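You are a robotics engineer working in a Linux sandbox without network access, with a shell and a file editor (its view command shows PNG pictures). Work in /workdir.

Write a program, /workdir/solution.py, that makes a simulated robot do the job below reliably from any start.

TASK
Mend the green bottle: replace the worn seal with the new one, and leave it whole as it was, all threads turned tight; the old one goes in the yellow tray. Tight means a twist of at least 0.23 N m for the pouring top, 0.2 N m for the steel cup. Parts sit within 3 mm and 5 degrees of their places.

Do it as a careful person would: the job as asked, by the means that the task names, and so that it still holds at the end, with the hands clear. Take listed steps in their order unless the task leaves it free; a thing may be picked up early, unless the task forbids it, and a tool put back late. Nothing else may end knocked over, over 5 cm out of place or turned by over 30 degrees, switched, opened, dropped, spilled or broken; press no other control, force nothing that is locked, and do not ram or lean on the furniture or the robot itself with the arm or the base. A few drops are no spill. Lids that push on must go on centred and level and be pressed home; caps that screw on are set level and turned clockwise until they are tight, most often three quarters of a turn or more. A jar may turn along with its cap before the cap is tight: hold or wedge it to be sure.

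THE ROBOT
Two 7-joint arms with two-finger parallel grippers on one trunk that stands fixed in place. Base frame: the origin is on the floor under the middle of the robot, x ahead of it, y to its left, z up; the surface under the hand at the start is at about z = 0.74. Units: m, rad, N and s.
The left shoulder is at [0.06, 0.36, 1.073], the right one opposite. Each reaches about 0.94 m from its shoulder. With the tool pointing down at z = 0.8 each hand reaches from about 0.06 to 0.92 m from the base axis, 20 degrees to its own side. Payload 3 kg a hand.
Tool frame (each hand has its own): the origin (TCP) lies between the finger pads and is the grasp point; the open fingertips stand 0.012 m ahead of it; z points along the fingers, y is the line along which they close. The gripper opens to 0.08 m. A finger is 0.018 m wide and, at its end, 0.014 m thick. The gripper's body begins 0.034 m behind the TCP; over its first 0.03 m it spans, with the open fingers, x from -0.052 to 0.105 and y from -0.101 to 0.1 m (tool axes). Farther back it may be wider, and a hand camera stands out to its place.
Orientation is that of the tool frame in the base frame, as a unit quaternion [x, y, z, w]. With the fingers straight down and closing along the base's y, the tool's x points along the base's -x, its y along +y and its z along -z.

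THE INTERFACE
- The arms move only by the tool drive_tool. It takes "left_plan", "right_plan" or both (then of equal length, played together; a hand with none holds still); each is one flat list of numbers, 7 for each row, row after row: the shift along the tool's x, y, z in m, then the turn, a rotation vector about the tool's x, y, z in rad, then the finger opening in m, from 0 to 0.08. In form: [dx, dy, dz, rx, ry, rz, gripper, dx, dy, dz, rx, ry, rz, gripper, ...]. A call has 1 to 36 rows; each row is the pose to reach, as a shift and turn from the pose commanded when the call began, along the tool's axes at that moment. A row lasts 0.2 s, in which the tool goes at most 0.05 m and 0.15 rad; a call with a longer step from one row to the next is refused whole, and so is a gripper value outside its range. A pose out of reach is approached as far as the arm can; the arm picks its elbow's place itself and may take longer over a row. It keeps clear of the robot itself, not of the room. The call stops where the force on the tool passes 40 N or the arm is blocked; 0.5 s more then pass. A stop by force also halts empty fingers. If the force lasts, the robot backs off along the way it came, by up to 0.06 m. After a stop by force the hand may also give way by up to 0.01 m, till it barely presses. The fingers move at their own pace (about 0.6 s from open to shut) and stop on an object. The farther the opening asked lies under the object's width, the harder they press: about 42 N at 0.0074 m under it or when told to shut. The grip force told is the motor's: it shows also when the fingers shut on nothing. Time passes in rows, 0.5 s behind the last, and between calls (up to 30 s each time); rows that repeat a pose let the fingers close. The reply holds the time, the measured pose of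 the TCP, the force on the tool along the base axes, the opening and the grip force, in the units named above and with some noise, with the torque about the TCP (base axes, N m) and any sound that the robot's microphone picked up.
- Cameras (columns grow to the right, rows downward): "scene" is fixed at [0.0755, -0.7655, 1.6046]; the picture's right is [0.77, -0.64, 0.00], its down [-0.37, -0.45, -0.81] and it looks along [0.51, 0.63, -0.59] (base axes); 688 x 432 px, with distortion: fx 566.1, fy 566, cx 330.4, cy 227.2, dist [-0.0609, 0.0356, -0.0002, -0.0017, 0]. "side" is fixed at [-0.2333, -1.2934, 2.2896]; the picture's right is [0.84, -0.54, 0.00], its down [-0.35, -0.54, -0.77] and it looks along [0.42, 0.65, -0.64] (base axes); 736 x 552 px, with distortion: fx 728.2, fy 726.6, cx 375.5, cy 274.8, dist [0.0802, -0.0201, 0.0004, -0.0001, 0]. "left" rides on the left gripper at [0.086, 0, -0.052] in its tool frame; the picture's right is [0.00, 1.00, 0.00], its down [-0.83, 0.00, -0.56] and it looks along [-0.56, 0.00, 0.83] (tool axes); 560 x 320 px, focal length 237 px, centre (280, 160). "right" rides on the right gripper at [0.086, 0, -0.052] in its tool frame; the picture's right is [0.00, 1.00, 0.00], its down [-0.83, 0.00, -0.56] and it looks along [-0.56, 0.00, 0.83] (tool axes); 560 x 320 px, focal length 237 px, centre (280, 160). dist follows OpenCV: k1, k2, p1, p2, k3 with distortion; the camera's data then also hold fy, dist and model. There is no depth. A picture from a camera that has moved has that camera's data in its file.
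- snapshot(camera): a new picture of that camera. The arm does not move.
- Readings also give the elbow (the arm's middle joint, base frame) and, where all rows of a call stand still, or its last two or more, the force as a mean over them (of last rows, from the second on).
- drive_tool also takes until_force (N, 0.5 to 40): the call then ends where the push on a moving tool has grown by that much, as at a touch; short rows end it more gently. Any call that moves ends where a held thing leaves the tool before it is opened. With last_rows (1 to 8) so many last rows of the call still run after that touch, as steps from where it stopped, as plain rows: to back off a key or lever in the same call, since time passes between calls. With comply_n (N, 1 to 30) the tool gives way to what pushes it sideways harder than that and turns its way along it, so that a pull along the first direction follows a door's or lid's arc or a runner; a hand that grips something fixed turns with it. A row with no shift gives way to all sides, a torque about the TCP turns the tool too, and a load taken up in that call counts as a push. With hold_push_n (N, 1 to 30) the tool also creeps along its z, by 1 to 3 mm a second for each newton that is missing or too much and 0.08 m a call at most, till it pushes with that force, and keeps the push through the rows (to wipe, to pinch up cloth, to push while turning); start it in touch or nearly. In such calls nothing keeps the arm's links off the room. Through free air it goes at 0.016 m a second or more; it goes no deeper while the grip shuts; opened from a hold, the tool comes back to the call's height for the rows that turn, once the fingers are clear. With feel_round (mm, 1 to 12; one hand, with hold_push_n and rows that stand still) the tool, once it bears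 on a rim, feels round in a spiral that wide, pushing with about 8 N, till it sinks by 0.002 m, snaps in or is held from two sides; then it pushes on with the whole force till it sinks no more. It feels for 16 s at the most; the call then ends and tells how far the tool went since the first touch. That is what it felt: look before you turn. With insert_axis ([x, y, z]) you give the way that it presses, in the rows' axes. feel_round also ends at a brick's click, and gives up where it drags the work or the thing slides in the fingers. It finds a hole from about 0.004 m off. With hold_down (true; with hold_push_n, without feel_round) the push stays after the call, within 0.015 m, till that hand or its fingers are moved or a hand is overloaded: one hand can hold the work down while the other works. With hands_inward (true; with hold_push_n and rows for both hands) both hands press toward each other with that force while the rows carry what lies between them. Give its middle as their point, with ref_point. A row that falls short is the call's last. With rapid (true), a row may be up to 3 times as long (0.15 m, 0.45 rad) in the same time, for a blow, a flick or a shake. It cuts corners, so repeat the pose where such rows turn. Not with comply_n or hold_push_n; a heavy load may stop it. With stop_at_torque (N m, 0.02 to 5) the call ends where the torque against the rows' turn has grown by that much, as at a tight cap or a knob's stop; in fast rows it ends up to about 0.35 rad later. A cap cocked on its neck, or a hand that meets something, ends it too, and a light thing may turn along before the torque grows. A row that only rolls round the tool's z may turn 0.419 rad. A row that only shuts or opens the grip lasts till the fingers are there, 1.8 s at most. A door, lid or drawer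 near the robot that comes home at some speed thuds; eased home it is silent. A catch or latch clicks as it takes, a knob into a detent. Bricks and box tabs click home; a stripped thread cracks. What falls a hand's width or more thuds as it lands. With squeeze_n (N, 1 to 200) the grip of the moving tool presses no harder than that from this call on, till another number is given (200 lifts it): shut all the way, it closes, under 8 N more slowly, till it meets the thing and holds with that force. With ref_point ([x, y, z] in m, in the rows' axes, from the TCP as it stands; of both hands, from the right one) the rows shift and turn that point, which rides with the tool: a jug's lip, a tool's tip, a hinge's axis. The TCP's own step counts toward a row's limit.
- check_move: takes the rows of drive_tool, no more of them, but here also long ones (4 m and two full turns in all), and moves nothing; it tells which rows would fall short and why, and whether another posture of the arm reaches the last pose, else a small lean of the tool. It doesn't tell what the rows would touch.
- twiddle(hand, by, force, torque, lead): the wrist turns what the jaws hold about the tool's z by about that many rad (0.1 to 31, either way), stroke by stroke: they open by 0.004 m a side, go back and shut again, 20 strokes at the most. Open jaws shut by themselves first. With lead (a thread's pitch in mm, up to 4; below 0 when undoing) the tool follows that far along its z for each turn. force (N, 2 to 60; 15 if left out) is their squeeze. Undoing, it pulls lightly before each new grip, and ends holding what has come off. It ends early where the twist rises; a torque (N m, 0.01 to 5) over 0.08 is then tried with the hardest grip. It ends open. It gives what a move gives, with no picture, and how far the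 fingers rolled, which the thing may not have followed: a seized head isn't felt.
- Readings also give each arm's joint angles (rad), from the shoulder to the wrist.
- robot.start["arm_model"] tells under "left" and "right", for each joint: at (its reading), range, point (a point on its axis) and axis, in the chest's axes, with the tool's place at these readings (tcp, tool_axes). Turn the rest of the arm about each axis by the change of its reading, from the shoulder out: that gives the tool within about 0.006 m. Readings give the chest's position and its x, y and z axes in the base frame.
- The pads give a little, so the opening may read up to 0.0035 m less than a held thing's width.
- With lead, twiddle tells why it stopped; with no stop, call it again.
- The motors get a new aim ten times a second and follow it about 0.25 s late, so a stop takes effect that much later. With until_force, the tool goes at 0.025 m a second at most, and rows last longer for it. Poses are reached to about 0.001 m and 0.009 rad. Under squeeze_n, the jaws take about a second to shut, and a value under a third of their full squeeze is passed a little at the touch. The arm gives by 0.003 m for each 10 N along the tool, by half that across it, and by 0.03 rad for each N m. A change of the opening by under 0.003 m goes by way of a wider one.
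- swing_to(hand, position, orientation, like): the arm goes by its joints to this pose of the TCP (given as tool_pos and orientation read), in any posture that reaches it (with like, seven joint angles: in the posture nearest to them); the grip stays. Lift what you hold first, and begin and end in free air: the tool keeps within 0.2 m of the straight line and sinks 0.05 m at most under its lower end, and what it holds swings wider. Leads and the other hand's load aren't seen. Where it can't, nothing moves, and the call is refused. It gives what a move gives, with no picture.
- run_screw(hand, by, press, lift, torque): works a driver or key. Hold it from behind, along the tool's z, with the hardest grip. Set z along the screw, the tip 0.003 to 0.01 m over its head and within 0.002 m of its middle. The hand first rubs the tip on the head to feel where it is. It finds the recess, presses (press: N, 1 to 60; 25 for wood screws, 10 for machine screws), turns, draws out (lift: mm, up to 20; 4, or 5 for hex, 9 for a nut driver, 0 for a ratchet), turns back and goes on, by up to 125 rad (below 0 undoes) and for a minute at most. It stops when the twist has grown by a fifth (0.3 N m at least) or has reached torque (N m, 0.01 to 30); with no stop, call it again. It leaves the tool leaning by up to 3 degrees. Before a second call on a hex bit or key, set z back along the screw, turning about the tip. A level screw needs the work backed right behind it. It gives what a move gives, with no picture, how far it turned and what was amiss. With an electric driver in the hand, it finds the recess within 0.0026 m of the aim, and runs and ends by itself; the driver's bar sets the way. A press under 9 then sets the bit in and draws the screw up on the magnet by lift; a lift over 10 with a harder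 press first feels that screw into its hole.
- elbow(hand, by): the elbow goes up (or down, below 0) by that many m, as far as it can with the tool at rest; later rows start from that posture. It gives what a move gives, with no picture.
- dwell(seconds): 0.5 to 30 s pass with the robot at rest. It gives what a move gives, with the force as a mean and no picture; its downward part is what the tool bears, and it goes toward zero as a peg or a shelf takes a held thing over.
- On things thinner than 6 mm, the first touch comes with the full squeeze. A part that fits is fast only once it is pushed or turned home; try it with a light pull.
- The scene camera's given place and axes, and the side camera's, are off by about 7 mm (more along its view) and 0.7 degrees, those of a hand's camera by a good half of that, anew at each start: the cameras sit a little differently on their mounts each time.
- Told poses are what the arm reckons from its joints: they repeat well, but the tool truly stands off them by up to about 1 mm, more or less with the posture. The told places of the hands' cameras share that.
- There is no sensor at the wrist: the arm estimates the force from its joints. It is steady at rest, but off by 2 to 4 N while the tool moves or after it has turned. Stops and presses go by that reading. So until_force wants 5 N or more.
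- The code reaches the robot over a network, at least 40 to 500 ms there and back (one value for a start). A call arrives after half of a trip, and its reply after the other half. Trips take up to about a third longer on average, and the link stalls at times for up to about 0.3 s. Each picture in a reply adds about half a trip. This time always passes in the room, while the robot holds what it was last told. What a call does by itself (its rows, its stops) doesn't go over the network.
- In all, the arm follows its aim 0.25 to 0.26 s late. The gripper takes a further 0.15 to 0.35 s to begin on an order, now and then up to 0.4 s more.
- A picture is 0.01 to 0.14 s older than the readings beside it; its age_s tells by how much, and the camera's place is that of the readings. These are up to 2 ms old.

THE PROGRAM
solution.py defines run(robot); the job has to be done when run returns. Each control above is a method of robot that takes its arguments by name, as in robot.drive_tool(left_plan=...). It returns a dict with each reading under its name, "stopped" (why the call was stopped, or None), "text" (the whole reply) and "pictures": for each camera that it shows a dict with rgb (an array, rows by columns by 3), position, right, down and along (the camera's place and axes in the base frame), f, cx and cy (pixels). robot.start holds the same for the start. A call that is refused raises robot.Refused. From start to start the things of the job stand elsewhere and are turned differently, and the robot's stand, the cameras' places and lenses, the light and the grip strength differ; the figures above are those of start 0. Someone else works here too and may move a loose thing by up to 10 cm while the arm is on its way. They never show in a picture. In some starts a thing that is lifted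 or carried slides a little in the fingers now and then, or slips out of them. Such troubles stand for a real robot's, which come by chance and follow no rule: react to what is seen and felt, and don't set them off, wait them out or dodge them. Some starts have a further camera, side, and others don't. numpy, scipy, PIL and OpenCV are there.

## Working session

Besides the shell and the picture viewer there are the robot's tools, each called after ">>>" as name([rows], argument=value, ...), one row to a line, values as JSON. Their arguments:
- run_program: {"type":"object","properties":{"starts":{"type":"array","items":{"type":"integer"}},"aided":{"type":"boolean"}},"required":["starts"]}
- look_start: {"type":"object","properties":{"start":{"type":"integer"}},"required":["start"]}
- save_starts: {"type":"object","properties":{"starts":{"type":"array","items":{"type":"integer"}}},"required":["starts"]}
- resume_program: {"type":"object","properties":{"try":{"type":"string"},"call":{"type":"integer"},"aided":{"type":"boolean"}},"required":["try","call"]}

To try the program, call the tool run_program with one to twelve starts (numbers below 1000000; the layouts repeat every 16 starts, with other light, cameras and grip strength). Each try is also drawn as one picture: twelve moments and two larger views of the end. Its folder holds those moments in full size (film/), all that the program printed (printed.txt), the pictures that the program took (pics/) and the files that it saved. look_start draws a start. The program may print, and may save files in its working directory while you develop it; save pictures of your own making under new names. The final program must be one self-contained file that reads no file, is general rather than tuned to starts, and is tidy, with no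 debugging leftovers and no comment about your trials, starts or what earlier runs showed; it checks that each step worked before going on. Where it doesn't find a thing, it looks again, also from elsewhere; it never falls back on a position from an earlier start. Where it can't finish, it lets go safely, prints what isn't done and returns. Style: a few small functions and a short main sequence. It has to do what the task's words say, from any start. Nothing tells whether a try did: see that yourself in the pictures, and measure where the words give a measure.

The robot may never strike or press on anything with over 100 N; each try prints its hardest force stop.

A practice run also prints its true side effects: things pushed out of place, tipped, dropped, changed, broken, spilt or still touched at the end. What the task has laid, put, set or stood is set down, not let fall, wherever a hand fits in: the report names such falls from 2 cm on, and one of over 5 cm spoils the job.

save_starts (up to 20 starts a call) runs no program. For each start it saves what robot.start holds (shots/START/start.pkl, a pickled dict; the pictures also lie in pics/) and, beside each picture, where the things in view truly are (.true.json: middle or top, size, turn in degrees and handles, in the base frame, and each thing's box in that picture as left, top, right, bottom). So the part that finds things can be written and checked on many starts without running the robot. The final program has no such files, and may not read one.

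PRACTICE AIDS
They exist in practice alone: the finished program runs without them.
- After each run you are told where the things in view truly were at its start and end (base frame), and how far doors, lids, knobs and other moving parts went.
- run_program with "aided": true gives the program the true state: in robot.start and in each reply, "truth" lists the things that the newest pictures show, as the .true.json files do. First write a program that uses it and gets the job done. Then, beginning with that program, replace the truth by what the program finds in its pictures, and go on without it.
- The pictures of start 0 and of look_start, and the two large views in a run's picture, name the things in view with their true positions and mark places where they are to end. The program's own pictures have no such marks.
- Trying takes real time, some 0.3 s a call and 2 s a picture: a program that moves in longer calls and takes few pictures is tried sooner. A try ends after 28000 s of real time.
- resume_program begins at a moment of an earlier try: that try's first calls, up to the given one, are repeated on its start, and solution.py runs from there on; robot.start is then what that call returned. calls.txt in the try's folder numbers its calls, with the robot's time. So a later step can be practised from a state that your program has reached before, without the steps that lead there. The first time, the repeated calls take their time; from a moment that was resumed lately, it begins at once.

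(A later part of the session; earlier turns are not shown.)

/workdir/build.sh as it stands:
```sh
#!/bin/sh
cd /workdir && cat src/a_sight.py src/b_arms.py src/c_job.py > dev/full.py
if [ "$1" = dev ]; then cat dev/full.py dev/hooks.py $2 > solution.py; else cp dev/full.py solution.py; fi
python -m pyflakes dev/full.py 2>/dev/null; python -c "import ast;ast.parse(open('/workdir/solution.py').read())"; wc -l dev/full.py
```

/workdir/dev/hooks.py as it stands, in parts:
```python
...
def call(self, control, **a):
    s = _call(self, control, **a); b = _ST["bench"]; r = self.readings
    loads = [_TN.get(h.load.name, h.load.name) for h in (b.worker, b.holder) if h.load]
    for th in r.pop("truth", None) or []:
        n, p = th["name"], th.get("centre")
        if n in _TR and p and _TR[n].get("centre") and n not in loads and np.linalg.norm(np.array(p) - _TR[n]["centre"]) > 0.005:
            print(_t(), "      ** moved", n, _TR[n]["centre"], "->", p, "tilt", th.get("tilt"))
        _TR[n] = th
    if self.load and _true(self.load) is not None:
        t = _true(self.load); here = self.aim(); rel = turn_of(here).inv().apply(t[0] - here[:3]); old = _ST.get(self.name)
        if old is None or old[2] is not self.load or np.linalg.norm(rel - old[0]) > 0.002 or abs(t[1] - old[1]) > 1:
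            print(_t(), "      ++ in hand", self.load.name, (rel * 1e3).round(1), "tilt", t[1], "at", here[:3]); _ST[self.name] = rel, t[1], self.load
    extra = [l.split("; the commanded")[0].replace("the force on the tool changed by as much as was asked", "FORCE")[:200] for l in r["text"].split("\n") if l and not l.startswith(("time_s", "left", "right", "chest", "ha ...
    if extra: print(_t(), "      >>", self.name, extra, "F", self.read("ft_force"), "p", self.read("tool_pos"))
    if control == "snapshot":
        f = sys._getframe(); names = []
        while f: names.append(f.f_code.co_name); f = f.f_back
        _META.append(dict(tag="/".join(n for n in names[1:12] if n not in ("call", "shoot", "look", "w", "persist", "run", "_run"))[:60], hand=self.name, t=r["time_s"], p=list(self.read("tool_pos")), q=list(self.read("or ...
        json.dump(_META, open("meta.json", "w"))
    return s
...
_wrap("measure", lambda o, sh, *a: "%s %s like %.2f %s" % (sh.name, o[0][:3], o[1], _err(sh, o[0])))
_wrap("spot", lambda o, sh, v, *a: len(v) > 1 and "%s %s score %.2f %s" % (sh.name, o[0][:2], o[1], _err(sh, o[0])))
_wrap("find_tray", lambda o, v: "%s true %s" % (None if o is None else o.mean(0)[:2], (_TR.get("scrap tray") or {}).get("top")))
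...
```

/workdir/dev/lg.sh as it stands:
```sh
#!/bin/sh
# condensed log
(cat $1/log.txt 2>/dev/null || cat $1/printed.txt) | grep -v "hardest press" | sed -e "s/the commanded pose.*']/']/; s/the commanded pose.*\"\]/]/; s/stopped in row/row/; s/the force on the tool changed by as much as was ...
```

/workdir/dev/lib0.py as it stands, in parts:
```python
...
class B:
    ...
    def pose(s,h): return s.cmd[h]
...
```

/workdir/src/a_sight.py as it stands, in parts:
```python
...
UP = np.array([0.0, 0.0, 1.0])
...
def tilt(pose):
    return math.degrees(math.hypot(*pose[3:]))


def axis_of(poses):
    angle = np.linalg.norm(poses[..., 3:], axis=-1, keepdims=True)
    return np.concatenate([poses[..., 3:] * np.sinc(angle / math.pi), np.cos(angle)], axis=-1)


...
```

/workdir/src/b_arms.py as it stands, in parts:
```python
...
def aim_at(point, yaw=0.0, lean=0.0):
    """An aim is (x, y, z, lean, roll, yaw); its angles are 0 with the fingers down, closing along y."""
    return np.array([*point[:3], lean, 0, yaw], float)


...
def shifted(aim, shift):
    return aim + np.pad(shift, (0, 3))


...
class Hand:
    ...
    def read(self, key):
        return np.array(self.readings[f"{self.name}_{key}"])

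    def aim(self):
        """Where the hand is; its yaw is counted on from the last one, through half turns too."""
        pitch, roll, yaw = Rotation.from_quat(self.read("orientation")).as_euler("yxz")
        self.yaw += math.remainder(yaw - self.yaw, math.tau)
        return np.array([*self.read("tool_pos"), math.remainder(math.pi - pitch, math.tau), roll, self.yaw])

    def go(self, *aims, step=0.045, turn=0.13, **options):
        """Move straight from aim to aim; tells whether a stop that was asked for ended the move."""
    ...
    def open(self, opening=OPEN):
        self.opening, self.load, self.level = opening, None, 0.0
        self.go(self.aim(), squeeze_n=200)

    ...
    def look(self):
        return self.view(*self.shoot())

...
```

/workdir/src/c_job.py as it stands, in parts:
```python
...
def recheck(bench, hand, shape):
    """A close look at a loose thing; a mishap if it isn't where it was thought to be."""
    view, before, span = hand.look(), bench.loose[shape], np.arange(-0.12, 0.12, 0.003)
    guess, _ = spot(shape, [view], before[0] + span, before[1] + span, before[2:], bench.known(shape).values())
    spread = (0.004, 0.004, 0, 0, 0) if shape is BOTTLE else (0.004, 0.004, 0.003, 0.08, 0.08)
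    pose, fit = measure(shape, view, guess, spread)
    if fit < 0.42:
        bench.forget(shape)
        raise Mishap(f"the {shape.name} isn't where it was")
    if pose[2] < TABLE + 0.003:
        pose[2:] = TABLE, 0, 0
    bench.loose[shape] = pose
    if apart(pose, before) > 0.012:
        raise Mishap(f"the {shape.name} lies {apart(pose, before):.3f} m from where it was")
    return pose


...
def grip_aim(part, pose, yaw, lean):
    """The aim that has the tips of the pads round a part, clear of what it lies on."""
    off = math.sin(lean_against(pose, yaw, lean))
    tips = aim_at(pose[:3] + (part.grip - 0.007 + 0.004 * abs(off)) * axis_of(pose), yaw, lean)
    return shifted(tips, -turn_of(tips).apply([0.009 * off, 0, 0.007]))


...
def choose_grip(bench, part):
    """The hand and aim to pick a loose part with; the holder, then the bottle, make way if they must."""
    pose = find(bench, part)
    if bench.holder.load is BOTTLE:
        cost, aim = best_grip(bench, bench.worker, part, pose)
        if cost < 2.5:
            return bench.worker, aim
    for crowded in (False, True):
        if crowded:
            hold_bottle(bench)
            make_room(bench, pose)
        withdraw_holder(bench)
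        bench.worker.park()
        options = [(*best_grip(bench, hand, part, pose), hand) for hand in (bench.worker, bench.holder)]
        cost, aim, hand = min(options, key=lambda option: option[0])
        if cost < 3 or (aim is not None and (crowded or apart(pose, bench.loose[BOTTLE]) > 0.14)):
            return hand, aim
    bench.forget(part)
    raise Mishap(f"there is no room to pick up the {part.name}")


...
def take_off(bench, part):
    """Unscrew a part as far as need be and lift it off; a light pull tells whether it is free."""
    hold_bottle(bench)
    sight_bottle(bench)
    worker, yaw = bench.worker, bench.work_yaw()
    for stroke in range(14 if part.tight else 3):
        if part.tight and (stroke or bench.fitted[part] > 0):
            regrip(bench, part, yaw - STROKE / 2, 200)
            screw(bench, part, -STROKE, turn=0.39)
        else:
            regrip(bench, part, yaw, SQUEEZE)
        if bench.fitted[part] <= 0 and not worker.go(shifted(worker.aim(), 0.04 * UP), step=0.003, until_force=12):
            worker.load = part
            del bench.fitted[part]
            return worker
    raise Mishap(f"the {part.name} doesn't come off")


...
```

>>> run_program(starts=[54,55,56,57,58,60], aided=true)

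```text
start 54: the program ran to its end; ended at 479 s after 265 calls; force stops 0; side effects: tea flask is still touched; flask seal worn was dropped, not set down; picture: runs/018_start54/film.png
truly, at the start (base frame, m): vacuum bottle middle [0.754, -0.048, 0.808], turned -107.0 degrees; new seal middle [0.822, -0.195, 0.745], turned -106.0 degrees; steel cup middle [0.754, -0.048, 0.881], turned -107.0 degrees; scrap tray top [0.756, 0.123, 0.744], turned -93.0 degrees; yellow tray middle [0.756, 0.123, 0.751], turned -93.0 degrees
truly, at the end (base frame, m): vacuum bottle middle [0.705, -0.049, 0.809], turned -107.0 degrees; new seal middle [0.44, 0.12, 0.745], turned 8.0 degrees; pouring top middle [0.55, 0.12, 0.755], turned -55.0 degrees; steel cup middle [0.421, 0.229, 0.765], turned -64.0 degrees; worn seal middle [0.7, 0.116, 0.763], turned -102.0 degrees; scrap tray top [0.756, 0.123, 0.744], turned -93.0 degrees; yellow tray middle [0.756, 0.123, 0.751], turned -93.0 degrees; seal card middle [0.786, -0.283, 0.743], turned -99.0 degrees; leaflet middle [0.973, -0.029, 0.873], turned -89.0 degrees; red baby t-shirt middle [0.823, 0.417, 0.76], its own corners (two of the hem, then the upper outer ends) [[0.779, 0.438, 0.741], [0.811, 0.434, 0.742], [0.761, 0.447, 0.743], [0.854, 0.363, 0.741]], the middle of its top edge [0.831, 0.486, 0.742], 28% lying open
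 251.6 DROP worn seal at [0.7095 0.1153 0.9596] -> [0.7, 0.116, 0.763] tilt 49
 475.2 RESULT False 11 [0.7, 0.116, 0.763] 49

start 55: the program ran to its end; ended at 1591 s after 812 calls; force stops 1, the hardest at 40 N; side effects: scrap tray was pushed out of place; flask seal worn was dropped, not set down; scrap tray was dropped, not set down; picture: runs/018_start55/film.png
truly, at the start (base frame, m): vacuum bottle middle [0.741, 0.053, 0.808], turned -49.0 degrees; new seal middle [0.583, -0.045, 0.745], turned -92.0 degrees; steel cup middle [0.741, 0.053, 0.881], turned -49.0 degrees; scrap tray top [0.662, 0.213, 0.744], turned -84.0 degrees; yellow tray middle [0.662, 0.213, 0.751], turned -84.0 degrees; seal card middle [0.67, -0.161, 0.743], turned -116.0 degrees; red baby t-shirt middle [0.723, 0.517, 0.76], its own corners (two of the hem, then the upper outer ends) [[0.679, 0.538, 0.741], [0.711, 0.535, 0.742], [0.661, 0.548, 0.743], [0.753, 0.463, 0.741]], the middle of its top edge [0.73, 0.586, 0.742], 28% lying open
truly, at the end (base frame, m): vacuum bottle middle [0.616, -0.007, 0.808], turned -55.0 degrees; new seal middle [0.589, -0.05, 0.766], turned 0.0 degrees; pouring top middle [0.52, 0.14, 0.755], turned -21.0 degrees; steel cup middle [0.445, 0.33, 0.765], turned 1.0 degrees; worn seal middle [0.708, 0.205, 0.749], turned 86.0 degrees; scrap tray top [0.673, 0.208, 0.744], turned -38.0 degrees; red baby t-shirt middle [0.723, 0.517, 0.76], its own corners (two of the hem, then the upper outer ends) [[0.679, 0.538, 0.741], [0.711, 0.535, 0.742], [0.661, 0.548, 0.743], [0.753, 0.463, 0.741]], the middle of its top edge [0.73, 0.586, 0.742], 28% lying open; yellow baby t-shirt middle [0.723, -0.429, 0.763], its own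 corners (two of the hem, then the upper outer ends) [[0.779, -0.478, 0.775], [0.627, -0.48, 0.742], [0.709, -0.334, 0.741], [0.798, -0.461, 0.767]], the middle of its top edge [0.79, -0.475, 0.742], 25% lying open
 456.4 DROP worn seal at [0.6736 0.1588 0.96  ] -> [0.669, 0.194, 0.749] tilt 180
 495.6 RESULT True 1 [0.669, 0.194, 0.749] 180
 655.0 DROP worn seal at [0.6965 0.2798 0.9599] -> [0.692, 0.162, 0.762] tilt 148
 845.6 RESULT True 5 [0.669, 0.19, 0.749] 180
1091.5 DROP worn seal at [0.7102 0.2072 0.9604] -> [0.708, 0.205, 0.749] tilt 180
1130.1 RESULT True 1 [0.708, 0.205, 0.749] 180
1157.3 DROP new seal at [0.7304 0.0606 0.9317] -> [0.737, 0.087, 0.745] tilt 0
1388.5 RESULT True 4 [0.617, -0.008, 0.86] 0
1412.7 DROP new seal at [ 0.6199 -0.0213  0.9054] -> [0.627, -0.026, 0.87] tilt 50
1589.8 RESULT False 11 [0.589, -0.05, 0.766] 90

start 56: the program ran to its end; ended at 846 s after 441 calls; force stops 0; side effects: none; picture: runs/018_start56/film.png
truly, at the start (base frame, m): vacuum bottle middle [0.77, 0.065, 0.808], turned -51.0 degrees; new seal middle [0.788, -0.198, 0.751], turned -151.0 degrees; steel cup middle [0.77, 0.065, 0.881], turned -51.0 degrees; scrap tray top [0.771, 0.193, 0.744], turned -90.0 degrees; seal card middle [0.751, -0.2, 0.743], turned -111.0 degrees; yellow tray middle [0.771, 0.193, 0.751], turned -90.0 degrees
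truly, at the end (base frame, m): vacuum bottle middle [0.759, 0.066, 0.808], turned -51.0 degrees; new seal middle [0.44, 0.229, 0.745], turned -92.0 degrees; pouring top middle [0.542, 0.28, 0.755], turned 0.0 degrees; steel cup middle [0.44, 0.34, 0.765], turned 21.0 degrees; worn seal middle [0.52, 0.15, 0.745], turned 19.0 degrees; scrap tray top [0.771, 0.193, 0.744], turned -90.0 degrees; yellow tray middle [0.771, 0.193, 0.751], turned -90.0 degrees; seal card middle [0.751, -0.2, 0.743], turned -111.0 degrees; red baby t-shirt middle [0.823, 0.467, 0.76], its own corners (two of the hem, then the upper outer ends) [[0.779, 0.489, 0.741], [0.811, 0.485, 0.742], [0.761, 0.498, 0.743], [0.854, 0.413, 0.741]], the middle of its top edge [0.83, 0.536, 0.742], 28% lying open
 278.9 DROP worn seal at [0.7458 0.136  0.9597] -> [0.746, 0.135, 0.767] tilt 0
 826.4 RESULT False 11 [0.519, 0.15, 0.785] 0

start 57: the program ran to its end; ended at 2827 s after 1225 calls; force stops 0; side effects: flask seal on the floor; flask seal worn was dropped, not set down; picture: runs/018_start57/film.png
truly, at the start (base frame, m): vacuum bottle middle [0.613, -0.037, 0.808], turned -108.0 degrees; new seal middle [0.829, -0.087, 0.745], turned -86.0 degrees; steel cup middle [0.613, -0.037, 0.881], turned -108.0 degrees; scrap tray top [0.779, 0.209, 0.744], turned -121.0 degrees
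truly, at the end (base frame, m): vacuum bottle middle [0.572, -0.11, 0.808], turned -105.0 degrees; new seal middle [0.493, 0.621, 0.026], turned -158.0 degrees; pouring top middle [0.54, 0.18, 0.755], turned -63.0 degrees; steel cup middle [0.441, 0.24, 0.765], turned -71.0 degrees; worn seal middle [0.779, 0.208, 0.749], turned 102.0 degrees; scrap tray top [0.779, 0.208, 0.744], turned -120.0 degrees
 290.0 DROP worn seal at [0.8364 0.194  0.9603] -> [0.869, 0.173, 0.745] tilt 180
 409.7 RESULT True 2 [0.779, 0.21, 0.749] 180
 435.5 DROP worn seal at [0.7834 0.1277 0.9601] -> [0.79, 0.189, 0.749] tilt 0
 473.1 RESULT True 1 [0.79, 0.189, 0.749] 0
1418.9 DROP worn seal at [0.7049 0.1857 0.9596] -> [0.773, 0.196, 0.749] tilt 180
1496.4 RESULT True 1 [0.779, 0.208, 0.749] 180
1524.4 DROP new seal at [ 0.5735 -0.1305  0.9561] -> [0.557, -0.183, 0.834] tilt 164
2799.2 RESULT False 11 [0.493, 0.621, 0.026] 90

start 58: the program ran to its end; ended at 627 s after 361 calls; force stops 0; side effects: flask seal worn was dropped, not set down; picture: runs/018_start58/film.png
truly, at the start (base frame, m): vacuum bottle middle [0.591, 0.067, 0.808], turned -123.0 degrees; new seal middle [0.736, 0.017, 0.745], turned -147.0 degrees; steel cup middle [0.591, 0.067, 0.881], turned -123.0 degrees; scrap tray top [0.662, 0.198, 0.744], turned -100.0 degrees; seal card middle [0.696, -0.199, 0.743], turned -90.0 degrees; leaflet middle [0.894, -0.06, 0.873], turned -92.0 degrees; yellow baby t-shirt middle [0.723, -0.479, 0.763], its own corners (two of the hem, then the upper outer ends) [[0.779, -0.528, 0.775], [0.627, -0.53, 0.742], [0.709, -0.384, 0.741], [0.798, -0.511, 0.767]], the middle of its top edge [0.79, -0.525, 0.742], 25% lying open; yellow tray middle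 [0.662, 0.198, 0.751], turned -100.0 degrees
truly, at the end (base frame, m): vacuum bottle middle [0.588, 0.067, 0.808], turned -121.0 degrees; new seal middle [0.441, 0.229, 0.745], turned -154.0 degrees; pouring top middle [0.541, 0.29, 0.755], turned -96.0 degrees; steel cup middle [0.44, 0.339, 0.765], turned -77.0 degrees; worn seal middle [0.608, 0.23, 0.766], turned -100.0 degrees; scrap tray top [0.662, 0.198, 0.744], turned -100.0 degrees; yellow tray middle [0.662, 0.198, 0.751], turned -100.0 degrees; red baby t-shirt middle [0.723, 0.467, 0.76], its own corners (two of the hem, then the upper outer ends) [[0.679, 0.488, 0.741], [0.711, 0.485, 0.742], [0.661, 0.498, 0.743], [0.754, 0.413, 0.741]], the middle of its top edge [0.73, 0.536, 0.742], 28% lying open; leaflet middle [0.894, -0.06, 0.873], turned -92.0 degrees
 245.8 DROP worn seal at [0.615  0.2293 0.9602] -> [0.608, 0.23, 0.766] tilt 90
 621.4 RESULT False 11 [0.608, 0.23, 0.766] 90

start 60: the program ran to its end; ended at 1772 s after 786 calls; force stops 0; side effects: none; picture: runs/018_start60/film.png
truly, at the start (base frame, m): vacuum bottle middle [0.735, 0.091, 0.808], turned -163.0 degrees; new seal middle [0.702, -0.164, 0.751], turned 79.0 degrees; steel cup middle [0.735, 0.091, 0.881], turned -163.0 degrees; scrap tray top [0.766, 0.234, 0.744], turned -89.0 degrees; yellow tray middle [0.766, 0.234, 0.751], turned -89.0 degrees
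truly, at the end (base frame, m): vacuum bottle middle [0.737, 0.095, 0.808], turned -163.0 degrees; new seal middle [0.735, 0.097, 0.874], turned 41.0 degrees; pouring top middle [0.55, 0.249, 0.755], turned -78.0 degrees; steel cup middle [0.46, 0.37, 0.765], turned -109.0 degrees; worn seal middle [0.768, 0.235, 0.749], turned 74.0 degrees; scrap tray top [0.769, 0.233, 0.744], turned -89.0 degrees
 272.6 DROP worn seal at [0.7093 0.2586 0.9599] -> [0.662, 0.258, 0.745] tilt 180
 344.6 RESULT True 1 [0.767, 0.234, 0.749] 180
 369.8 DROP worn seal at [0.7868 0.3056 0.9606] -> [0.788, 0.236, 0.749] tilt 0
 444.3 RESULT True 1 [0.766, 0.233, 0.749] 0
 468.4 DROP worn seal at [0.7209 0.2593 0.9595] -> [0.72, 0.26, 0.767] tilt 0
 539.7 RESULT True 1 [0.768, 0.235, 0.749] 0
 567.9 DROP new seal at [0.7281 0.0964 0.9285] -> [0.727, 0.099, 0.875] tilt 38
1740.7 RESULT False 11 [0.735, 0.097, 0.874] 22
```

```bash
cd /workdir && f() { echo "=== $1"; dev/lg.sh runs/018_start$1 | sed -n "/^ *$2 DROP/,\$p" | grep -v "find_tray\|choose_az\|measure bottle\|slide_bottle\|in hand bottle" | head -$3 | cut -c1-140; }; f 54 251.6 26; f 56 278.9 50; f 58 245.8 24
```

```text
=== 54
 251.6 DROP worn seal at [0.7095 0.1153 0.9596] -> [0.7, 0.116, 0.763] tilt 49
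 251.6 STEP again ['worn seal'] cpu 10
Trying again: forced.
 268.7 spot worn seal [0.725 0.11 ] score 0.47 err [ 25. -6. -18.] tilt 0.0/49
 268.7 spot worn seal [0.7 0.115] score 0.45 err [ 0. -1. 4.] tilt 0.0/49
 268.7 spot worn seal [0.705 0.115] score 0.24 err [ 5. -1. -2.3] tilt 37.2/49
 268.7 spot worn seal [0.7 0.115] score 0.27 err [ 0. -1. -2.3] tilt 37.2/49
 268.7 spot worn seal [0.7 0.115] score 0.41 err [ 0. -1. -2.3] tilt 37.2/49
 268.7 spot worn seal [0.705 0.115] score 0.37 err [ 5. -1. -2.3] tilt 37.2/49
 268.7 spot worn seal [0.705 0.115] score 0.34 err [ 5. -1. -2.3] tilt 37.2/49
 268.7 spot worn seal [0.705 0.12 ] score 0.37 err [ 5. 4. -2.3] tilt 37.2/49
 268.7 spot worn seal [0.805 0.49 ] score 0.26 err [105. 374. -2.3] tilt 37.2/49
 268.7 spot worn seal [0.76 0.4 ] score 0.14 err [ 60. 284. -2.3] tilt 37.2/49
 268.7 spot worn seal [ 0.3 -0.65] score 0.00 err [-400. -766. 7.8] tilt 83.1/49
 268.7 spot worn seal [ 0.57 -0.195] score 0.12 err [-130. -311. 7.8] tilt 83.1/49
 268.7 spot worn seal [ 0.76 -0.205] score 0.25 err [ 60. -321. 7.8] tilt 83.1/49
 268.7 spot worn seal [0.755 0.09 ] score 0.35 err [ 55. -26. 7.8] tilt 83.1/49
 268.7 spot worn seal [0.705 0.12 ] score 0.40 err [5. 4. 7.8] tilt 83.1/49
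 268.7 spot worn seal [0.815 0.39 ] score 0.28 err [115. 274. 7.8] tilt 83.1/49
 268.7 spot worn seal [0.765 0.5 ] score 0.14 err [ 65. 384. 7.8] tilt 83.1/49
 268.7 spot worn seal [0.445 0.585] score 0.05 err [-255. 469. 7.8] tilt 83.1/49
 293.5 measure worn seal [0.6991 0.1167 0.7564] like 0.53 err [-0.9 0.7 -1.6] tilt 18.7/49
Trying again: the worn seal lies 0.027 m from where it was.
 295.5 best_grip left worn seal [0.6991 0.1167] cost 1.44 lean,yaw [0.0, -101.0]
 302.1 measure worn seal [0.7919 0.1032 0.7595] like 0.75 err [ 91.9 -12.8 1.5] tilt 56.0/49
Trying again: the worn seal lies 0.094 m from where it was.
=== 56
 278.9 DROP worn seal at [0.7458 0.136 0.9597] -> [0.746, 0.135, 0.767] tilt 0
 278.9 STEP again ['worn seal'] cpu 11
Trying again: forced.
 286.1 measure neck [0.7574 0.0662 0.855 ] like 0.95 err [-0.6 0.2 -0.5] tilt 0.0/0
 294.7 grip left worn seal False w 0.0391 f 21.3
Trying again: the worn seal isn't on the bottle.
 314.9 spot worn seal [0.76 0.125] score 0.42 err [ 14. -10. -22.] tilt 0.0/0
 314.9 spot worn seal [0.74 0.135] score 0.40 err [-6. 0. 0.] tilt 0.0/0
 314.9 spot worn seal [0.42 0.28] score 0.14 err [-326. 145. -6.3] tilt 37.2/0
 314.9 spot worn seal [ 0.625 -0.01 ] score 0.19 err [-121. -145. -6.3] tilt 37.2/0
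 314.9 spot worn seal [0.75 0.115] score 0.30 err [ 4. -20. -6.3] tilt 37.2/0
 314.9 spot worn seal [0.74 0.135] score 0.30 err [-6. 0. -6.3] tilt 37.2/0
 314.9 spot worn seal [0.755 0.425] score 0.30 err [ 9. 290. -6.3] tilt 37.2/0
 314.9 spot worn seal [0.74 0.13] score 0.29 err [-6. -5. -6.3] tilt 37.2/0
 314.9 spot worn seal [0.805 0.535] score 0.29 err [ 59. 400. -6.3] tilt 37.2/0
 314.9 spot worn seal [0.785 0.49 ] score 0.13 err [ 39. 355. -6.3] tilt 37.2/0
 314.9 spot worn seal [ 0.3 -0.65] score 0.00 err [-446. -785. 3.8] tilt 83.1/0
 314.9 spot worn seal [ 0.595 -0.055] score 0.08 err [-151. -190. 3.8] tilt 83.1/0
 314.9 spot worn seal [ 0.79 -0.13] score 0.28 err [ 44. -265. 3.8] tilt 83.1/0
 314.9 spot worn seal [0.74 0.135] score 0.31 err [-6. 0. 3.8] tilt 83.1/0
 314.9 spot worn seal [0.81 0.525] score 0.30 err [ 64. 390. 3.8] tilt 83.1/0
 314.9 spot worn seal [0.81 0.53] score 0.28 err [ 64. 395. 3.8] tilt 83.1/0
 314.9 spot worn seal [0.87 0.645] score 0.07 err [124. 510. 3.8] tilt 83.1/0
 314.9 spot worn seal [0.575 0.625] score 0.03 err [-171. 490. 3.8] tilt 83.1/0
 376.7 spot worn seal [0.765 0.165] score 0.59 err [ 19. 30. -22.] tilt 0.0/0
 376.7 spot worn seal [0.745 0.135] score 0.62 err [-1. 0. 0.] tilt 0.0/0
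 376.7 spot worn seal [0.51 0.315] score 0.14 err [-236. 180. -6.3] tilt 37.2/0
 376.7 spot worn seal [0.75 0.115] score 0.15 err [ 4. -20. -6.3] tilt 37.2/0
 376.7 spot worn seal [0.75 0.115] score 0.30 err [ 4. -20. -6.3] tilt 37.2/0
 376.7 spot worn seal [0.74 0.135] score 0.29 err [-6. 0. -6.3] tilt 37.2/0
 376.7 spot worn seal [0.745 0.14 ] score 0.38 err [-1. 5. -6.3] tilt 37.2/0
 376.7 spot worn seal [0.745 0.135] score 0.37 err [-1. 0. -6.3] tilt 37.2/0
 376.7 spot worn seal [0.745 0.135] score 0.43 err [-1. 0. -6.3] tilt 37.2/0
 376.7 spot worn seal [0.725 0.16 ] score 0.19 err [-21. 25. -6.3] tilt 37.2/0
 376.7 spot worn seal [ 0.3 -0.65] score 0.00 err [-446. -785. 3.8] tilt 83.1/0
 376.7 spot worn seal [ 0.515 -0.055] score 0.03 err [-231. -190. 3.8] tilt 83.1/0
 376.7 spot worn seal [ 0.855 -0.06 ] score 0.24 err [ 109. -195. 3.8] tilt 83.1/0
 376.7 spot worn seal [0.735 0.135] score 0.31 err [-11. 0. 3.8] tilt 83.1/0
 376.7 spot worn seal [0.81 0.53] score 0.31 err [ 64. 395. 3.8] tilt 83.1/0
 376.7 spot worn seal [0.74 0.13] score 0.38 err [-6. -5. 3.8] tilt 83.1/0
 376.7 spot worn seal [0.74 0.135] score 0.37 err [-6. 0. 3.8] tilt 83.1/0
 376.7 spot worn seal [0.435 0.075] score 0.04 err [-311. -60. 3.8] tilt 83.1/0
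 409.4 best_grip left worn seal [0.745 0.135] cost 1.97 lean,yaw [24.0, -53.0]
 409.4 best_grip right worn seal [0.745 0.135] cost inf lean,yaw None
 416.6 measure worn seal [0.7456 0.1353 0.7612] like 0.54 err [-0.4 0.3 -0.8] tilt 0.4/0
 419.6 measure worn seal [0.7495 0.1317 0.758 ] like 0.62 err [ 3.5 -3.3 -4. ] tilt 5.1/0
 425.4 grip left worn seal True w 0.0517 f 24.0
 426.9 ++ in hand worn seal [8.7 0.8 9.4] tilt 1 at [0.7388 0.1452 0.8101]
Trying again: the worn seal has to be laid ready first.
 430.6 best_grip left worn seal [0.52 0.15] cost 0.52 lean,yaw [20.0, 0.0]
=== 58
 245.8 DROP worn seal at [0.615 0.2293 0.9602] -> [0.608, 0.23, 0.766] tilt 90
 245.8 STEP again ['worn seal'] cpu 11
Trying again: forced.
 263.0 spot worn seal [0.63 0.235] score 0.31 err [ 22. 5. -21.] tilt 0.0/90
 263.0 spot worn seal [0.76 0.48] score 0.30 err [152. 250. 1.] tilt 0.0/90
 263.0 spot worn seal [0.53 0.06] score 0.25 err [ -78. -170. -5.3] tilt 37.2/90
 263.0 spot worn seal [0.585 0.02 ] score 0.25 err [ -23. -210. -5.3] tilt 37.2/90
 263.0 spot worn seal [0.565 0.035] score 0.32 err [ -43. -195. -5.3] tilt 37.2/90
 263.0 spot worn seal [0.68 0.16] score 0.29 err [ 72. -70. -5.3] tilt 37.2/90
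 263.0 spot worn seal [0.655 0.43 ] score 0.28 err [ 47. 200. -5.3] tilt 37.2/90
 263.0 spot worn seal [0.655 0.445] score 0.27 err [ 47. 215. -5.3] tilt 37.2/90
 263.0 spot worn seal [0.71 0.54] score 0.28 err [102. 310. -5.3] tilt 37.2/90
 263.0 spot worn seal [0.66 0.445] score 0.30 err [ 52. 215. -5.3] tilt 37.2/90
 263.0 spot worn seal [ 0.3 -0.65] score 0.00 err [-308. -880. 4.8] tilt 83.1/90
 263.0 spot worn seal [ 0.565 -0.085] score 0.11 err [ -43. -315. 4.8] tilt 83.1/90
 263.0 spot worn seal [ 0.655 -0.1 ] score 0.27 err [ 47. -330. 4.8] tilt 83.1/90
 263.0 spot worn seal [0.695 0.015] score 0.27 err [ 87. -215. 4.8] tilt 83.1/90
 263.0 spot worn seal [0.61 0.23] score 0.37 err [2. 0. 4.8] tilt 83.1/90
 263.0 spot worn seal [0.845 0.465] score 0.25 err [237. 235. 4.8] tilt 83.1/90
 263.0 spot worn seal [0.725 0.51 ] score 0.22 err [117. 280. 4.8] tilt 83.1/90
 263.0 spot worn seal [0.55 0.605] score 0.04 err [-58. 375. 4.8] tilt 83.1/90
 318.1 spot worn seal [0.625 0.235] score 0.32 err [ 17. 5. -21.] tilt 0.0/90
 318.1 spot worn seal [ 0.67 -0.475] score 0.32 err [ 62. -705. 1.] tilt 0.0/90
 318.1 spot worn seal [0.59 0.195] score 0.20 err [-18. -35. -5.3] tilt 37.2/90
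```

```bash
cd /workdir && f() { echo "=== $1"; dev/lg.sh runs/018_start$1 | sed -n "/^ *$2 DROP/,\$p" | grep -v "find_tray\|choose_az\|measure bottle\|slide_bottle\|in hand bottle" | head -$3 | cut -c1-140; }; f 55 655.0 36; f 55 1412.7 30; f 60 567.9 24
```

```text
=== 55
 655.0 DROP worn seal at [0.6965 0.2798 0.9599] -> [0.692, 0.162, 0.762] tilt 148
 655.0 STEP again ['worn seal'] cpu 99
Trying again: forced.
 673.2 spot worn seal [0.695 0.155] score 0.39 err [ 3. -7. -17.] tilt 0.0/148
 673.2 spot worn seal [0.685 0.16 ] score 0.36 err [-7. -2. 5.] tilt 0.0/148
 673.2 spot worn seal [0.69 0.16] score 0.17 err [-2. -2. -1.3] tilt 37.2/148
 673.2 spot worn seal [ 0.64 -0.12] score 0.24 err [ -52. -282. -1.3] tilt 37.2/148
 673.2 spot worn seal [0.69 0.155] score 0.55 err [-2. -7. -1.3] tilt 37.2/148
 673.2 spot worn seal [0.695 0.16 ] score 0.36 err [ 3. -2. -1.3] tilt 37.2/148
 673.2 spot worn seal [0.69 0.16] score 0.34 err [-2. -2. -1.3] tilt 37.2/148
 673.2 spot worn seal [0.695 0.16 ] score 0.32 err [ 3. -2. -1.3] tilt 37.2/148
 673.2 spot worn seal [0.69 0.17] score 0.40 err [-2. 8. -1.3] tilt 37.2/148
 673.2 spot worn seal [0.66 0.495] score 0.24 err [-32. 333. -1.3] tilt 37.2/148
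 673.2 spot worn seal [ 0.3 -0.65] score 0.00 err [-392. -812. 8.8] tilt 83.1/148
 673.2 spot worn seal [ 0.585 -0.205] score 0.09 err [-107. -367. 8.8] tilt 83.1/148
 673.2 spot worn seal [ 0.78 -0.115] score 0.24 err [ 88. -277. 8.8] tilt 83.1/148
 673.2 spot worn seal [0.69 0.165] score 0.35 err [-2. 3. 8.8] tilt 83.1/148
 673.2 spot worn seal [0.69 0.16] score 0.37 err [-2. -2. 8.8] tilt 83.1/148
 673.2 spot worn seal [0.66 0.485] score 0.24 err [-32. 323. 8.8] tilt 83.1/148
 673.2 spot worn seal [0.725 0.56 ] score 0.21 err [ 33. 398. 8.8] tilt 83.1/148
 673.2 spot worn seal [0.635 0.63 ] score 0.04 err [-57. 468. 8.8] tilt 83.1/148
 673.2 best_grip left worn seal [0.69 0.155] cost 2.54 lean,yaw [10.0, -128.0]
 706.6 best_grip left worn seal [0.69 0.155] cost 2.55 lean,yaw [10.0, -128.0]
 706.6 best_grip right worn seal [0.69 0.155] cost 3.69 lean,yaw [-10.0, 179.0]
 715.8 measure worn seal [0.6923 0.1594 0.7573] like 0.67 err [ 0.3 -2.6 0.3] tilt 33.7/148
 718.7 measure worn seal [0.6924 0.1596 0.7579] like 0.70 err [ 0.4 -2.4 0.9] tilt 33.3/148
 725.7 ** moved worn seal [0.692, 0.162, 0.762] -> [0.676, 0.178, 0.769] tilt 156
 725.7 ** moved yellow tray [0.668, 0.208, 0.751] -> [0.636, 0.195, 0.751] tilt 0
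 725.7 grip left worn seal False w 0.0074 f 26.4
Trying again: the worn seal isn't in the hand.
 727.0 ** moved worn seal [0.676, 0.178, 0.769] -> [0.672, 0.176, 0.759] tilt 157
 737.9 best_grip left worn seal [0.6924 0.1596] cost 1.97 lean,yaw [0.0, -98.0]
 737.9 best_grip right worn seal [0.6924 0.1596] cost 3.62 lean,yaw [18.0, -1.0]
 745.9 measure worn seal [0.6756 0.1773 0.7569] like 0.61 err [3.6 0.3 2.9] tilt 26.3/157
Trying again: the worn seal lies 0.024 m from where it was.
 757.1 best_grip left worn seal [0.6756 0.1773] cost 4.23 lean,yaw [0.0, -172.0]
=== 55
1412.7 DROP new seal at [ 0.6199 -0.0213 0.9054] -> [0.627, -0.026, 0.87] tilt 50
1412.7 STEP again ['new seal'] cpu 212
Trying again: forced.
1414.0 ** moved new seal [0.627, -0.026, 0.87] -> [0.628, -0.038, 0.845] tilt 75
1414.0 >> left ['stops so far: 1, the hardest at 40 N'] F [-0.1 0.1 0.3] p [ 0.6199 -0.0212 0.9053]
1415.3 >> left ['stops so far: 1, the hardest at 40 N'] F [-1.2 -0.5 -3.1] p [ 0.6205 -0.0209 0.9593]
1417.0 >> left ['stops so far: 1, the hardest at 40 N'] F [-0.9 -0.3 -2.7] p [ 0.6204 -0.0211 0.9594]
1418.4 >> left ['stops so far: 1, the hardest at 40 N'] F [0.7 1.2 1.9] p [ 0.6165 -0.0082 0.9224]
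1419.7 >> left ['stops so far: 1, the hardest at 40 N'] F [0.9 0.3 1.5] p [ 0.6167 -0.0078 0.9223]
1419.7 measure neck [ 0.6165 -0.0069 0.855 ] like 0.96 err [-0.5 0.1 -0.5] tilt 0.0/0
1421.5 >> left ['stops so far: 1, the hardest at 40 N'] F [ 0.6 -0.3 1.4] p [ 0.6173 -0.0069 0.9223]
1422.8 >> left ['stops so far: 1, the hardest at 40 N'] F [ 0.8 -0.4 0.7] p [ 0.6172 -0.0069 0.9222]
1425.8 >> left ['stops so far: 1, the hardest at 40 N'] F [-0.5 -1.6 -0.3] p [ 0.616 -0.0069 0.8687]
1427.9 >> left ['stops so far: 1, the hardest at 40 N'] F [-0.2 -1.3 -0.6] p [ 0.6165 -0.0069 0.8688]
1427.9 grip left new seal False w 0.0400 f 23.1
Trying again: the new seal isn't on the bottle.
1429.5 >> left ['stops so far: 1, the hardest at 40 N'] F [-1.1 -0.9 -1.1] p [ 0.6165 -0.0068 0.8688]
1431.3 >> left ['stops so far: 1, the hardest at 40 N'] F [ 0.1 -0.1 -1.3] p [ 0.6166 -0.0069 0.9606]
1432.4 >> left ['stops so far: 1, the hardest at 40 N'] F [ 0. -0.1 -1.5] p [ 0.6163 -0.0073 0.9605]
1436.4 >> left ['stops so far: 1, the hardest at 40 N'] F [ 0.2 -0.3 -2.3] p [0.3786 0.3196 1.0795]
1437.7 >> left ['stops so far: 1, the hardest at 40 N'] F [ 0.4 0.2 -1.8] p [0.3781 0.3197 1.0797]
1439.8 >> left ['stops so far: 1, the hardest at 40 N'] F [0.5 0. 0.6] p [0.5007 0.3208 1.0798]
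1441.0 >> left ['stops so far: 1, the hardest at 40 N'] F [ 0.9 -0.5 -0.2] p [0.5004 0.3199 1.0805]
1443.3 >> left ['stops so far: 1, the hardest at 40 N'] F [-1.5 1.1 -0.3] p [0.6605 0.3206 1.0785]
1444.6 >> left ['stops so far: 1, the hardest at 40 N'] F [-1.2 1. -0.3] p [0.6602 0.3205 1.0788]
1447.5 >> left ['stops so far: 1, the hardest at 40 N'] F [ 1.3 0.3 -1.2] p [0.4195 0.4999 1.0812]
1447.5 spot new seal [0.72 0.155] score 0.21 err [ 93. 192. -100.] tilt 0.0/75
1447.5 spot new seal [0.7 0.165] score 0.22 err [ 73. 202. -78.] tilt 0.0/75
1447.5 spot new seal [0.505 0.095] score 0.11 err [-122. 132. -84.3] tilt 37.2/75
1447.5 spot new seal [0.67 0.18] score 0.19 err [ 43. 217. -84.3] tilt 37.2/75
=== 60
 567.9 DROP new seal at [0.7281 0.0964 0.9285] -> [0.727, 0.099, 0.875] tilt 38
 567.9 STEP again ['new seal'] cpu 77
Trying again: forced.
 574.6 measure neck [0.7326 0.0918 0.855 ] like 0.63 err [-0.4 -0.2 -0.5] tilt 0.0/0
 586.0 ** moved new seal [0.727, 0.098, 0.875] -> [0.732, 0.095, 0.875] tilt 35
 588.0 >> left ['row 6 (left hand): FORCE'] F [-0.1 -1. -0.6] p [0.7316 0.0919 0.8748]
 596.2 ** moved new seal [0.734, 0.094, 0.878] -> [0.734, 0.095, 0.887] tilt 32
 596.2 >> left ['row 8 (left hand): FORCE'] F [-2.2 -1.4 -0.8] p [0.7325 0.092 0.881 ]
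 605.2 ** moved new seal [0.735, 0.094, 0.883] -> [0.735, 0.095, 0.894] tilt 28
 605.2 >> left ['row 10 (left hand): FORCE'] F [-2.6 0.1 3.9] p [0.7334 0.0927 0.8892]
Trying again: the new seal doesn't come off.
 611.9 measure neck [0.7282 0.0914 0.855 ] like 0.50 err [ -9.8 -2.6 -19.5] tilt 0.0/2
 617.8 >> left ['row 11 (left hand): FORCE'] F [-1.6 -0.7 1.8] p [0.7337 0.0913 0.8817]
 621.6 >> left ['row 6 (left hand): FORCE'] F [-0.1 1.8 2.2] p [0.7336 0.0927 0.8875]
 626.6 >> left ['row 4 (left hand): FORCE'] F [ 0. -2. -0.8] p [0.7331 0.0906 0.8819]
 632.3 grip left new seal False w 0.0461 f 26.4
Trying again: the new seal isn't on the bottle.
 652.0 spot new seal [0.47 0.41] score 0.23 err [-266. 315. -144.] tilt 0.0/22
 652.0 spot new seal [0.805 0.215] score 0.21 err [ 69. 120. -122.] tilt 0.0/22
 652.0 spot new seal [0.51 0.25] score 0.10 err [-226. 155. -128.3] tilt 37.2/22
 652.0 spot new seal [ 0.64 -0.025] score 0.09 err [ -96. -120. -128.3] tilt 37.2/22
 652.0 spot new seal [ 0.775 -0.42 ] score 0.14 err [ 39. -515. -128.3] tilt 37.2/22
 652.0 spot new seal [0.76 0.29] score 0.19 err [ 24. 195. -128.3] tilt 37.2/22
 652.0 spot new seal [0.8 0.275] score 0.16 err [ 64. 180. -128.3] tilt 37.2/22
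```

```bash
cd /workdir && f() { echo "=== $1"; dev/lg.sh runs/018_start$1 | sed -n "/^ *$2 /,\$p" | grep -v "find_tray\|choose_az\|measure bottle\|slide_bottle\|in hand bottle\| spot \|stops so far" | head -$3 | cut -c1-140; }; f 56 430.6 34; f 58 318.1 22; f 54 302.1 16; f 55 1157.3 22;  f 57 1524.4 14
```

```text
=== 56
 430.6 best_grip left worn seal [0.52 0.15] cost 0.52 lean,yaw [20.0, 0.0]
 434.1 ++ in hand worn seal [ 8.1 -0.1 9.5] tilt 5 at [0.5203 0.1492 0.7867]
 435.2 see_load worn seal hang 12.2 tilt 5.4 err [-0.8 0.5 0.3] tilt 5.4/5
 440.2 >> left ['row 9 (left hand): FORCE'] F [ 1.2 -1.1 -0.9] p [0.5252 0.1493 0.7547]
 440.2 lower worn seal off [-0.1 -0.6 2.5] F [ 1.2 -1.1 -0.9] true [0.521 0.149 0.743] tilt 5 to bottle [-238. 83.]
 444.6 measure worn seal [0.518 0.1496 0.7388] like 0.71 err [-2. 0.6 -1.2] tilt 6.6/0
 452.3 best_grip left worn seal [0.518 0.1496] cost 0.45 lean,yaw [0.0, -45.0]
 452.3 best_grip right worn seal [0.518 0.1496] cost 0.23 lean,yaw [0.0, 98.0]
 459.7 measure worn seal [0.52 0.1478 0.7392] like 0.60 err [-0. -1.2 -0.8] tilt 11.1/0
 462.7 measure worn seal [0.52 0.1487 0.7402] like 0.68 err [-0. -0.3 0.2] tilt 0.8/0
 469.1 grip right worn seal True w 0.0515 f 19.3
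 470.5 ++ in hand worn seal [-0.5 0.2 13. ] tilt 1 at [0.5213 0.1485 0.794 ]
Trying again: the worn seal has to be laid ready first.
 476.9 best_grip right worn seal [0.52 0.15] cost 0.28 lean,yaw [0.0, 83.0]
 480.5 see_load worn seal hang 13.3 tilt 0.5 err [-0.2 -0.2 0.2] tilt 0.5/0
 485.5 >> right ['row 8 (right hand): FORCE'] F [1. 0.1 0.4] p [0.5197 0.1499 0.7532]
 485.5 lower worn seal off [-0.2 0. -0.1] F [1. 0.1 0.4] true [0.52 0.15 0.74] tilt 0 to bottle [-239. 84.]
 489.6 measure worn seal [0.5198 0.1506 0.7397] like 0.63 err [-0.2 0.6 -0.3] tilt 1.5/0
 496.4 best_grip left worn seal [0.5198 0.1506] cost 0.47 lean,yaw [0.0, -29.0]
 496.4 best_grip right worn seal [0.5198 0.1506] cost 0.20 lean,yaw [0.0, 113.0]
 503.6 measure worn seal [0.52 0.15 0.7399] like 0.62 err [ 0. 0. -0.1] tilt 1.6/0
 506.3 measure worn seal [0.5198 0.1497 0.7407] like 0.67 err [-0.2 -0.3 0.7] tilt 0.8/0
 512.1 grip right worn seal True w 0.0509 f 21.6
Trying again: the worn seal has to be laid ready first.
 519.9 best_grip right worn seal [0.52 0.15] cost 0.20 lean,yaw [0.0, 113.0]
 523.1 see_load worn seal hang 12.4 tilt 0.9 err [ 0.3 -0.7 0.9] tilt 0.9/0
 528.0 >> right ['row 8 (right hand): FORCE'] F [ 0.3 0.1 -0.2] p [0.5195 0.1507 0.753 ]
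 528.0 lower worn seal off [-0. -0.1 0.6] F [ 0.3 0.1 -0.2] true [0.52 0.15 0.74] tilt 0 to bottle [-239. 84.]
 532.4 measure worn seal [0.5198 0.1499 0.7388] like 0.61 err [-0.2 -0.1 -1.2] tilt 11.3/0
 539.6 best_grip left worn seal [0.5198 0.1499] cost 0.45 lean,yaw [0.0, -60.0]
 539.6 best_grip right worn seal [0.5198 0.1499] cost 0.21 lean,yaw [0.0, 113.0]
 546.9 measure worn seal [0.5197 0.1499 0.7401] like 0.62 err [-0.3 -0.1 0.1] tilt 1.2/0
 550.0 measure worn seal [0.5197 0.1497 0.7403] like 0.66 err [-0.3 -0.3 0.3] tilt 0.6/0
 556.2 grip right worn seal True w 0.0509 f 21.0
=== 58
 350.5 best_grip left worn seal [0.61 0.23] cost 1.24 lean,yaw [0.0, -3.0]
 350.5 best_grip right worn seal [0.61 0.23] cost 1.87 lean,yaw [10.0, -8.0]
 356.0 measure worn seal [0.6068 0.2309 0.7661] like 0.54 err [-1.2 0.9 5.1] tilt 76.9/90
 358.3 measure worn seal [0.6031 0.2308 0.7684] like 0.61 err [-4.9 0.8 7.4] tilt 81.0/90
 363.5 grip left worn seal False w 0.0000 f 18.4
Trying again: the worn seal isn't in the hand.
 372.6 best_grip left worn seal [0.6031 0.2308] cost 1.05 lean,yaw [0.0, -3.0]
 372.6 best_grip right worn seal [0.6031 0.2308] cost 0.93 lean,yaw [0.0, -8.0]
 380.1 measure worn seal [0.6062 0.2311 0.768 ] like 0.55 err [-1.8 1.1 7. ] tilt 76.5/90
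 382.6 measure worn seal [0.6045 0.2314 0.7687] like 0.61 err [-3.5 1.4 7.7] tilt 81.7/90
 387.4 grip right worn seal False w 0.0000 f 18.2
Trying again: the worn seal isn't in the hand.
 398.9 best_grip left worn seal [0.6045 0.2314] cost 1.27 lean,yaw [0.0, -18.0]
 398.9 best_grip right worn seal [0.6045 0.2314] cost 0.89 lean,yaw [0.0, -8.0]
 406.7 measure worn seal [0.6038 0.2317 0.7704] like 0.54 err [-4.2 1.7 9.4] tilt 80.3/90
 409.3 measure worn seal [0.6027 0.2313 0.7697] like 0.62 err [-5.3 1.3 8.7] tilt 81.8/90
 414.5 grip right worn seal False w 0.0000 f 18.1
Trying again: the worn seal isn't in the hand.
 425.9 best_grip left worn seal [0.6027 0.2313] cost 1.22 lean,yaw [0.0, -3.0]
 425.9 best_grip right worn seal [0.6027 0.2313] cost 1.34 lean,yaw [0.0, -8.0]
 431.7 measure worn seal [0.6032 0.2311 0.77 ] like 0.52 err [-4.8 1.1 9. ] tilt 80.5/90
 434.1 measure worn seal [0.6061 0.2307 0.766 ] like 0.65 err [-1.9 0.7 5. ] tilt 77.4/90
=== 54
 302.1 measure worn seal [0.7919 0.1032 0.7595] like 0.75 err [ 91.9 -12.8 1.5] tilt 56.0/49
Trying again: the worn seal lies 0.094 m from where it was.
 305.2 best_grip left worn seal [0.7919 0.1032] cost 2.35 lean,yaw [0.0, -144.0]
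 310.2 measure worn seal [0.7418 0.1634 0.7547] like 0.21 err [41.8 47.4 -3.3] tilt 50.3/49
Trying again: the worn seal isn't where it was.
 354.9 measure worn seal [0.6983 0.1165 0.7588] like 0.51 err [-1.7 0.5 0.8] tilt 20.5/49
Trying again: the worn seal lies 0.027 m from where it was.
 357.6 best_grip left worn seal [0.6983 0.1165] cost 1.41 lean,yaw [0.0, -101.0]
 364.1 measure worn seal [0.7925 0.1013 0.7586] like 0.73 err [ 92.5 -14.7 0.6] tilt 55.7/49
Trying again: the worn seal lies 0.095 m from where it was.
 367.4 best_grip left worn seal [0.7925 0.1013] cost 2.37 lean,yaw [0.0, -144.0]
 372.6 measure worn seal [0.7216 0.0993 0.7464] like 0.22 err [ 21.6 -16.7 -11.6] tilt 53.2/49
Trying again: the worn seal isn't where it was.
 412.7 measure worn seal [0.6995 0.1164 0.7567] like 0.52 err [-0.5 0.4 -1.3] tilt 19.5/49
Trying again: the worn seal lies 0.026 m from where it was.
 414.6 best_grip left worn seal [0.6995 0.1164] cost 1.43 lean,yaw [0.0, -101.0]
=== 55
1157.3 grip left new seal False w 0.0000 f 30.9
1157.3 DROP new seal at [0.7304 0.0606 0.9317] -> [0.737, 0.087, 0.745] tilt 0
1157.3 STEP again ['new seal'] cpu 182
Trying again: forced.
1164.2 measure neck [0.7288 0.0317 0.855 ] like 0.96 err [-0.2 -0.3 -0.5] tilt 0.0/0
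1171.8 grip left new seal False w 0.0397 f 23.0
Trying again: the new seal isn't on the bottle.
1218.6 measure neck [0.7291 0.0311 0.855 ] like 0.96 err [-0.9 -0.9 -0.5] tilt 0.0/0
1218.6 best_grip left new seal [0.725 0.095] cost 2.37 lean,yaw [24.0, -102.0]
1224.6 measure new seal [0.7364 0.0911 0.7454] like 0.61 err [-0.6 3.1 5.4] tilt 7.0/0
Trying again: the new seal lies 0.012 m from where it was.
1233.4 measure neck [0.729 0.0318 0.855 ] like 0.94 err [ 0. -0.2 -0.5] tilt 0.0/0
1233.4 best_grip left new seal [0.7364 0.0911] cost 3.77 lean,yaw [24.0, -117.0]
1251.5 best_grip left new seal [0.7364 0.0911] cost 3.47 lean,yaw [24.0, -117.0]
1251.5 best_grip right new seal [0.7364 0.0911] cost inf lean,yaw None
1272.6 grip right bottle True w 0.0586 f 39.7
1290.0 best_grip left new seal [0.7364 0.0911] cost 1.13 lean,yaw [0.0, -57.0]
1290.0 best_grip right new seal [0.7364 0.0911] cost 2.64 lean,yaw [-30.0, 144.0]
1297.6 measure new seal [0.737 0.088 0.7403] like 0.85 err [-0. -0. 0.3] tilt 0.8/0
1300.7 measure new seal [0.7373 0.0879 0.7404] like 0.90 err [ 0.3 -0.1 0.4] tilt 1.0/0
1306.0 grip left new seal True w 0.0515 f 23.0
Trying again: the bottle has to be held again.
=== 57
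1524.4 grip left new seal False w 0.0000 f 20.9
1524.4 DROP new seal at [ 0.5735 -0.1305 0.9561] -> [0.557, -0.183, 0.834] tilt 164
1524.4 STEP again ['new seal'] cpu 342
Trying again: forced.
1531.2 measure neck [ 0.5731 -0.1078 0.855 ] like 0.95 err [ 1.1 1.2 -0.5] tilt 0.0/1
1539.5 grip left new seal False w 0.0397 f 27.5
Trying again: the new seal isn't on the bottle.
1579.1 ** moved new seal [0.557, -0.183, 0.834] -> [0.521, -0.24, 0.834] tilt 164
1580.7 ** moved new seal [0.521, -0.24, 0.834] -> [0.521, -0.241, 0.994] tilt 164
1582.7 ** moved new seal [0.521, -0.241, 0.994] -> [0.444, -0.374, 1.045] tilt 164
1585.6 ** moved new seal [0.444, -0.374, 1.045] -> [0.128, 0.475, 0.027] tilt 77
1585.6 >> right ['heard: thud, thud'] F [-0.7 -4.2 5.7] p [ 0.4503 -0.3002 1.0097]
1587.8 ** moved new seal [0.128, 0.475, 0.027] -> [0.493, 0.621, 0.026] tilt 90
Trying again: the new seal isn't seen.
```

```bash
cd /workdir && python - <<'E'
def sub(path,a,b,n=1):
    s=open(path).read(); assert s.count(a)==n,(path,a,s.count(a)); open(path,'w').write(s.replace(a,b))
A,B,C='src/a_sight.py','src/b_arms.py','src/c_job.py'
sub(C,"        cost, aim, hand = min(options, key=lambda option: option[0])\n",
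      "        cost, aim, hand = min(options, key=lambda option: option[0] - 0.3 * bench.mishaps * option[2].side)\n")
sub(C,"    view, before, span = hand.look(), bench.loose[shape], np.arange(-0.12, 0.12, 0.003)\n",
      "    view, before = hand.look(), bench.loose[shape]\n    span = 0.003 * (np.arange(-40, 41) if tilt(before) < 15 else np.arange(-8, 9))\n")
sub(C,'''    tips = aim_at(pose[:3] + (part.grip - 0.007 + 0.004 * abs(off)) * axis_of(pose), yaw, lean)
''','''    depth = (part.grip + 0.003 + 0.004 * abs(off)) * axis_of(pose) - 0.01 * UP
    tips = aim_at(pose[:3] + depth, yaw, lean)
''')
sub(C,"        if bench.fitted[part] <= 0 and not worker.go(shifted(worker.aim(), 0.04 * UP), step=0.003, until_force=12):\n",
      "        lifted, pull = shifted(worker.aim(), 0.04 * UP), 12 if part.tight else 28\n        if bench.fitted[part] <= 0 and not worker.go(lifted, step=0.003, until_force=pull):\n")
sub('dev/hooks.py','"hardest press"))]','"hardest press", "stops so far"))]')
sub('dev/hooks.py','len(v) > 1 and "%s %s score','len(v) > 1 and o[1] > 0.33 and "%s %s score')
E
grep -n "def grip_aim" -A7 src/c_job.py
```

```text
209:def grip_aim(part, pose, yaw, lean):
210-    """The aim that has the tips of the pads round a part, clear of what it lies on."""
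211-    off = math.sin(lean_against(pose, yaw, lean))
212-    depth = (part.grip + 0.003 + 0.004 * abs(off)) * axis_of(pose) - 0.01 * UP
213-    tips = aim_at(pose[:3] + depth, yaw, lean)
214-    return shifted(tips, -turn_of(tips).apply([0.009 * off, 0, 0.007]))
215-
216-
```

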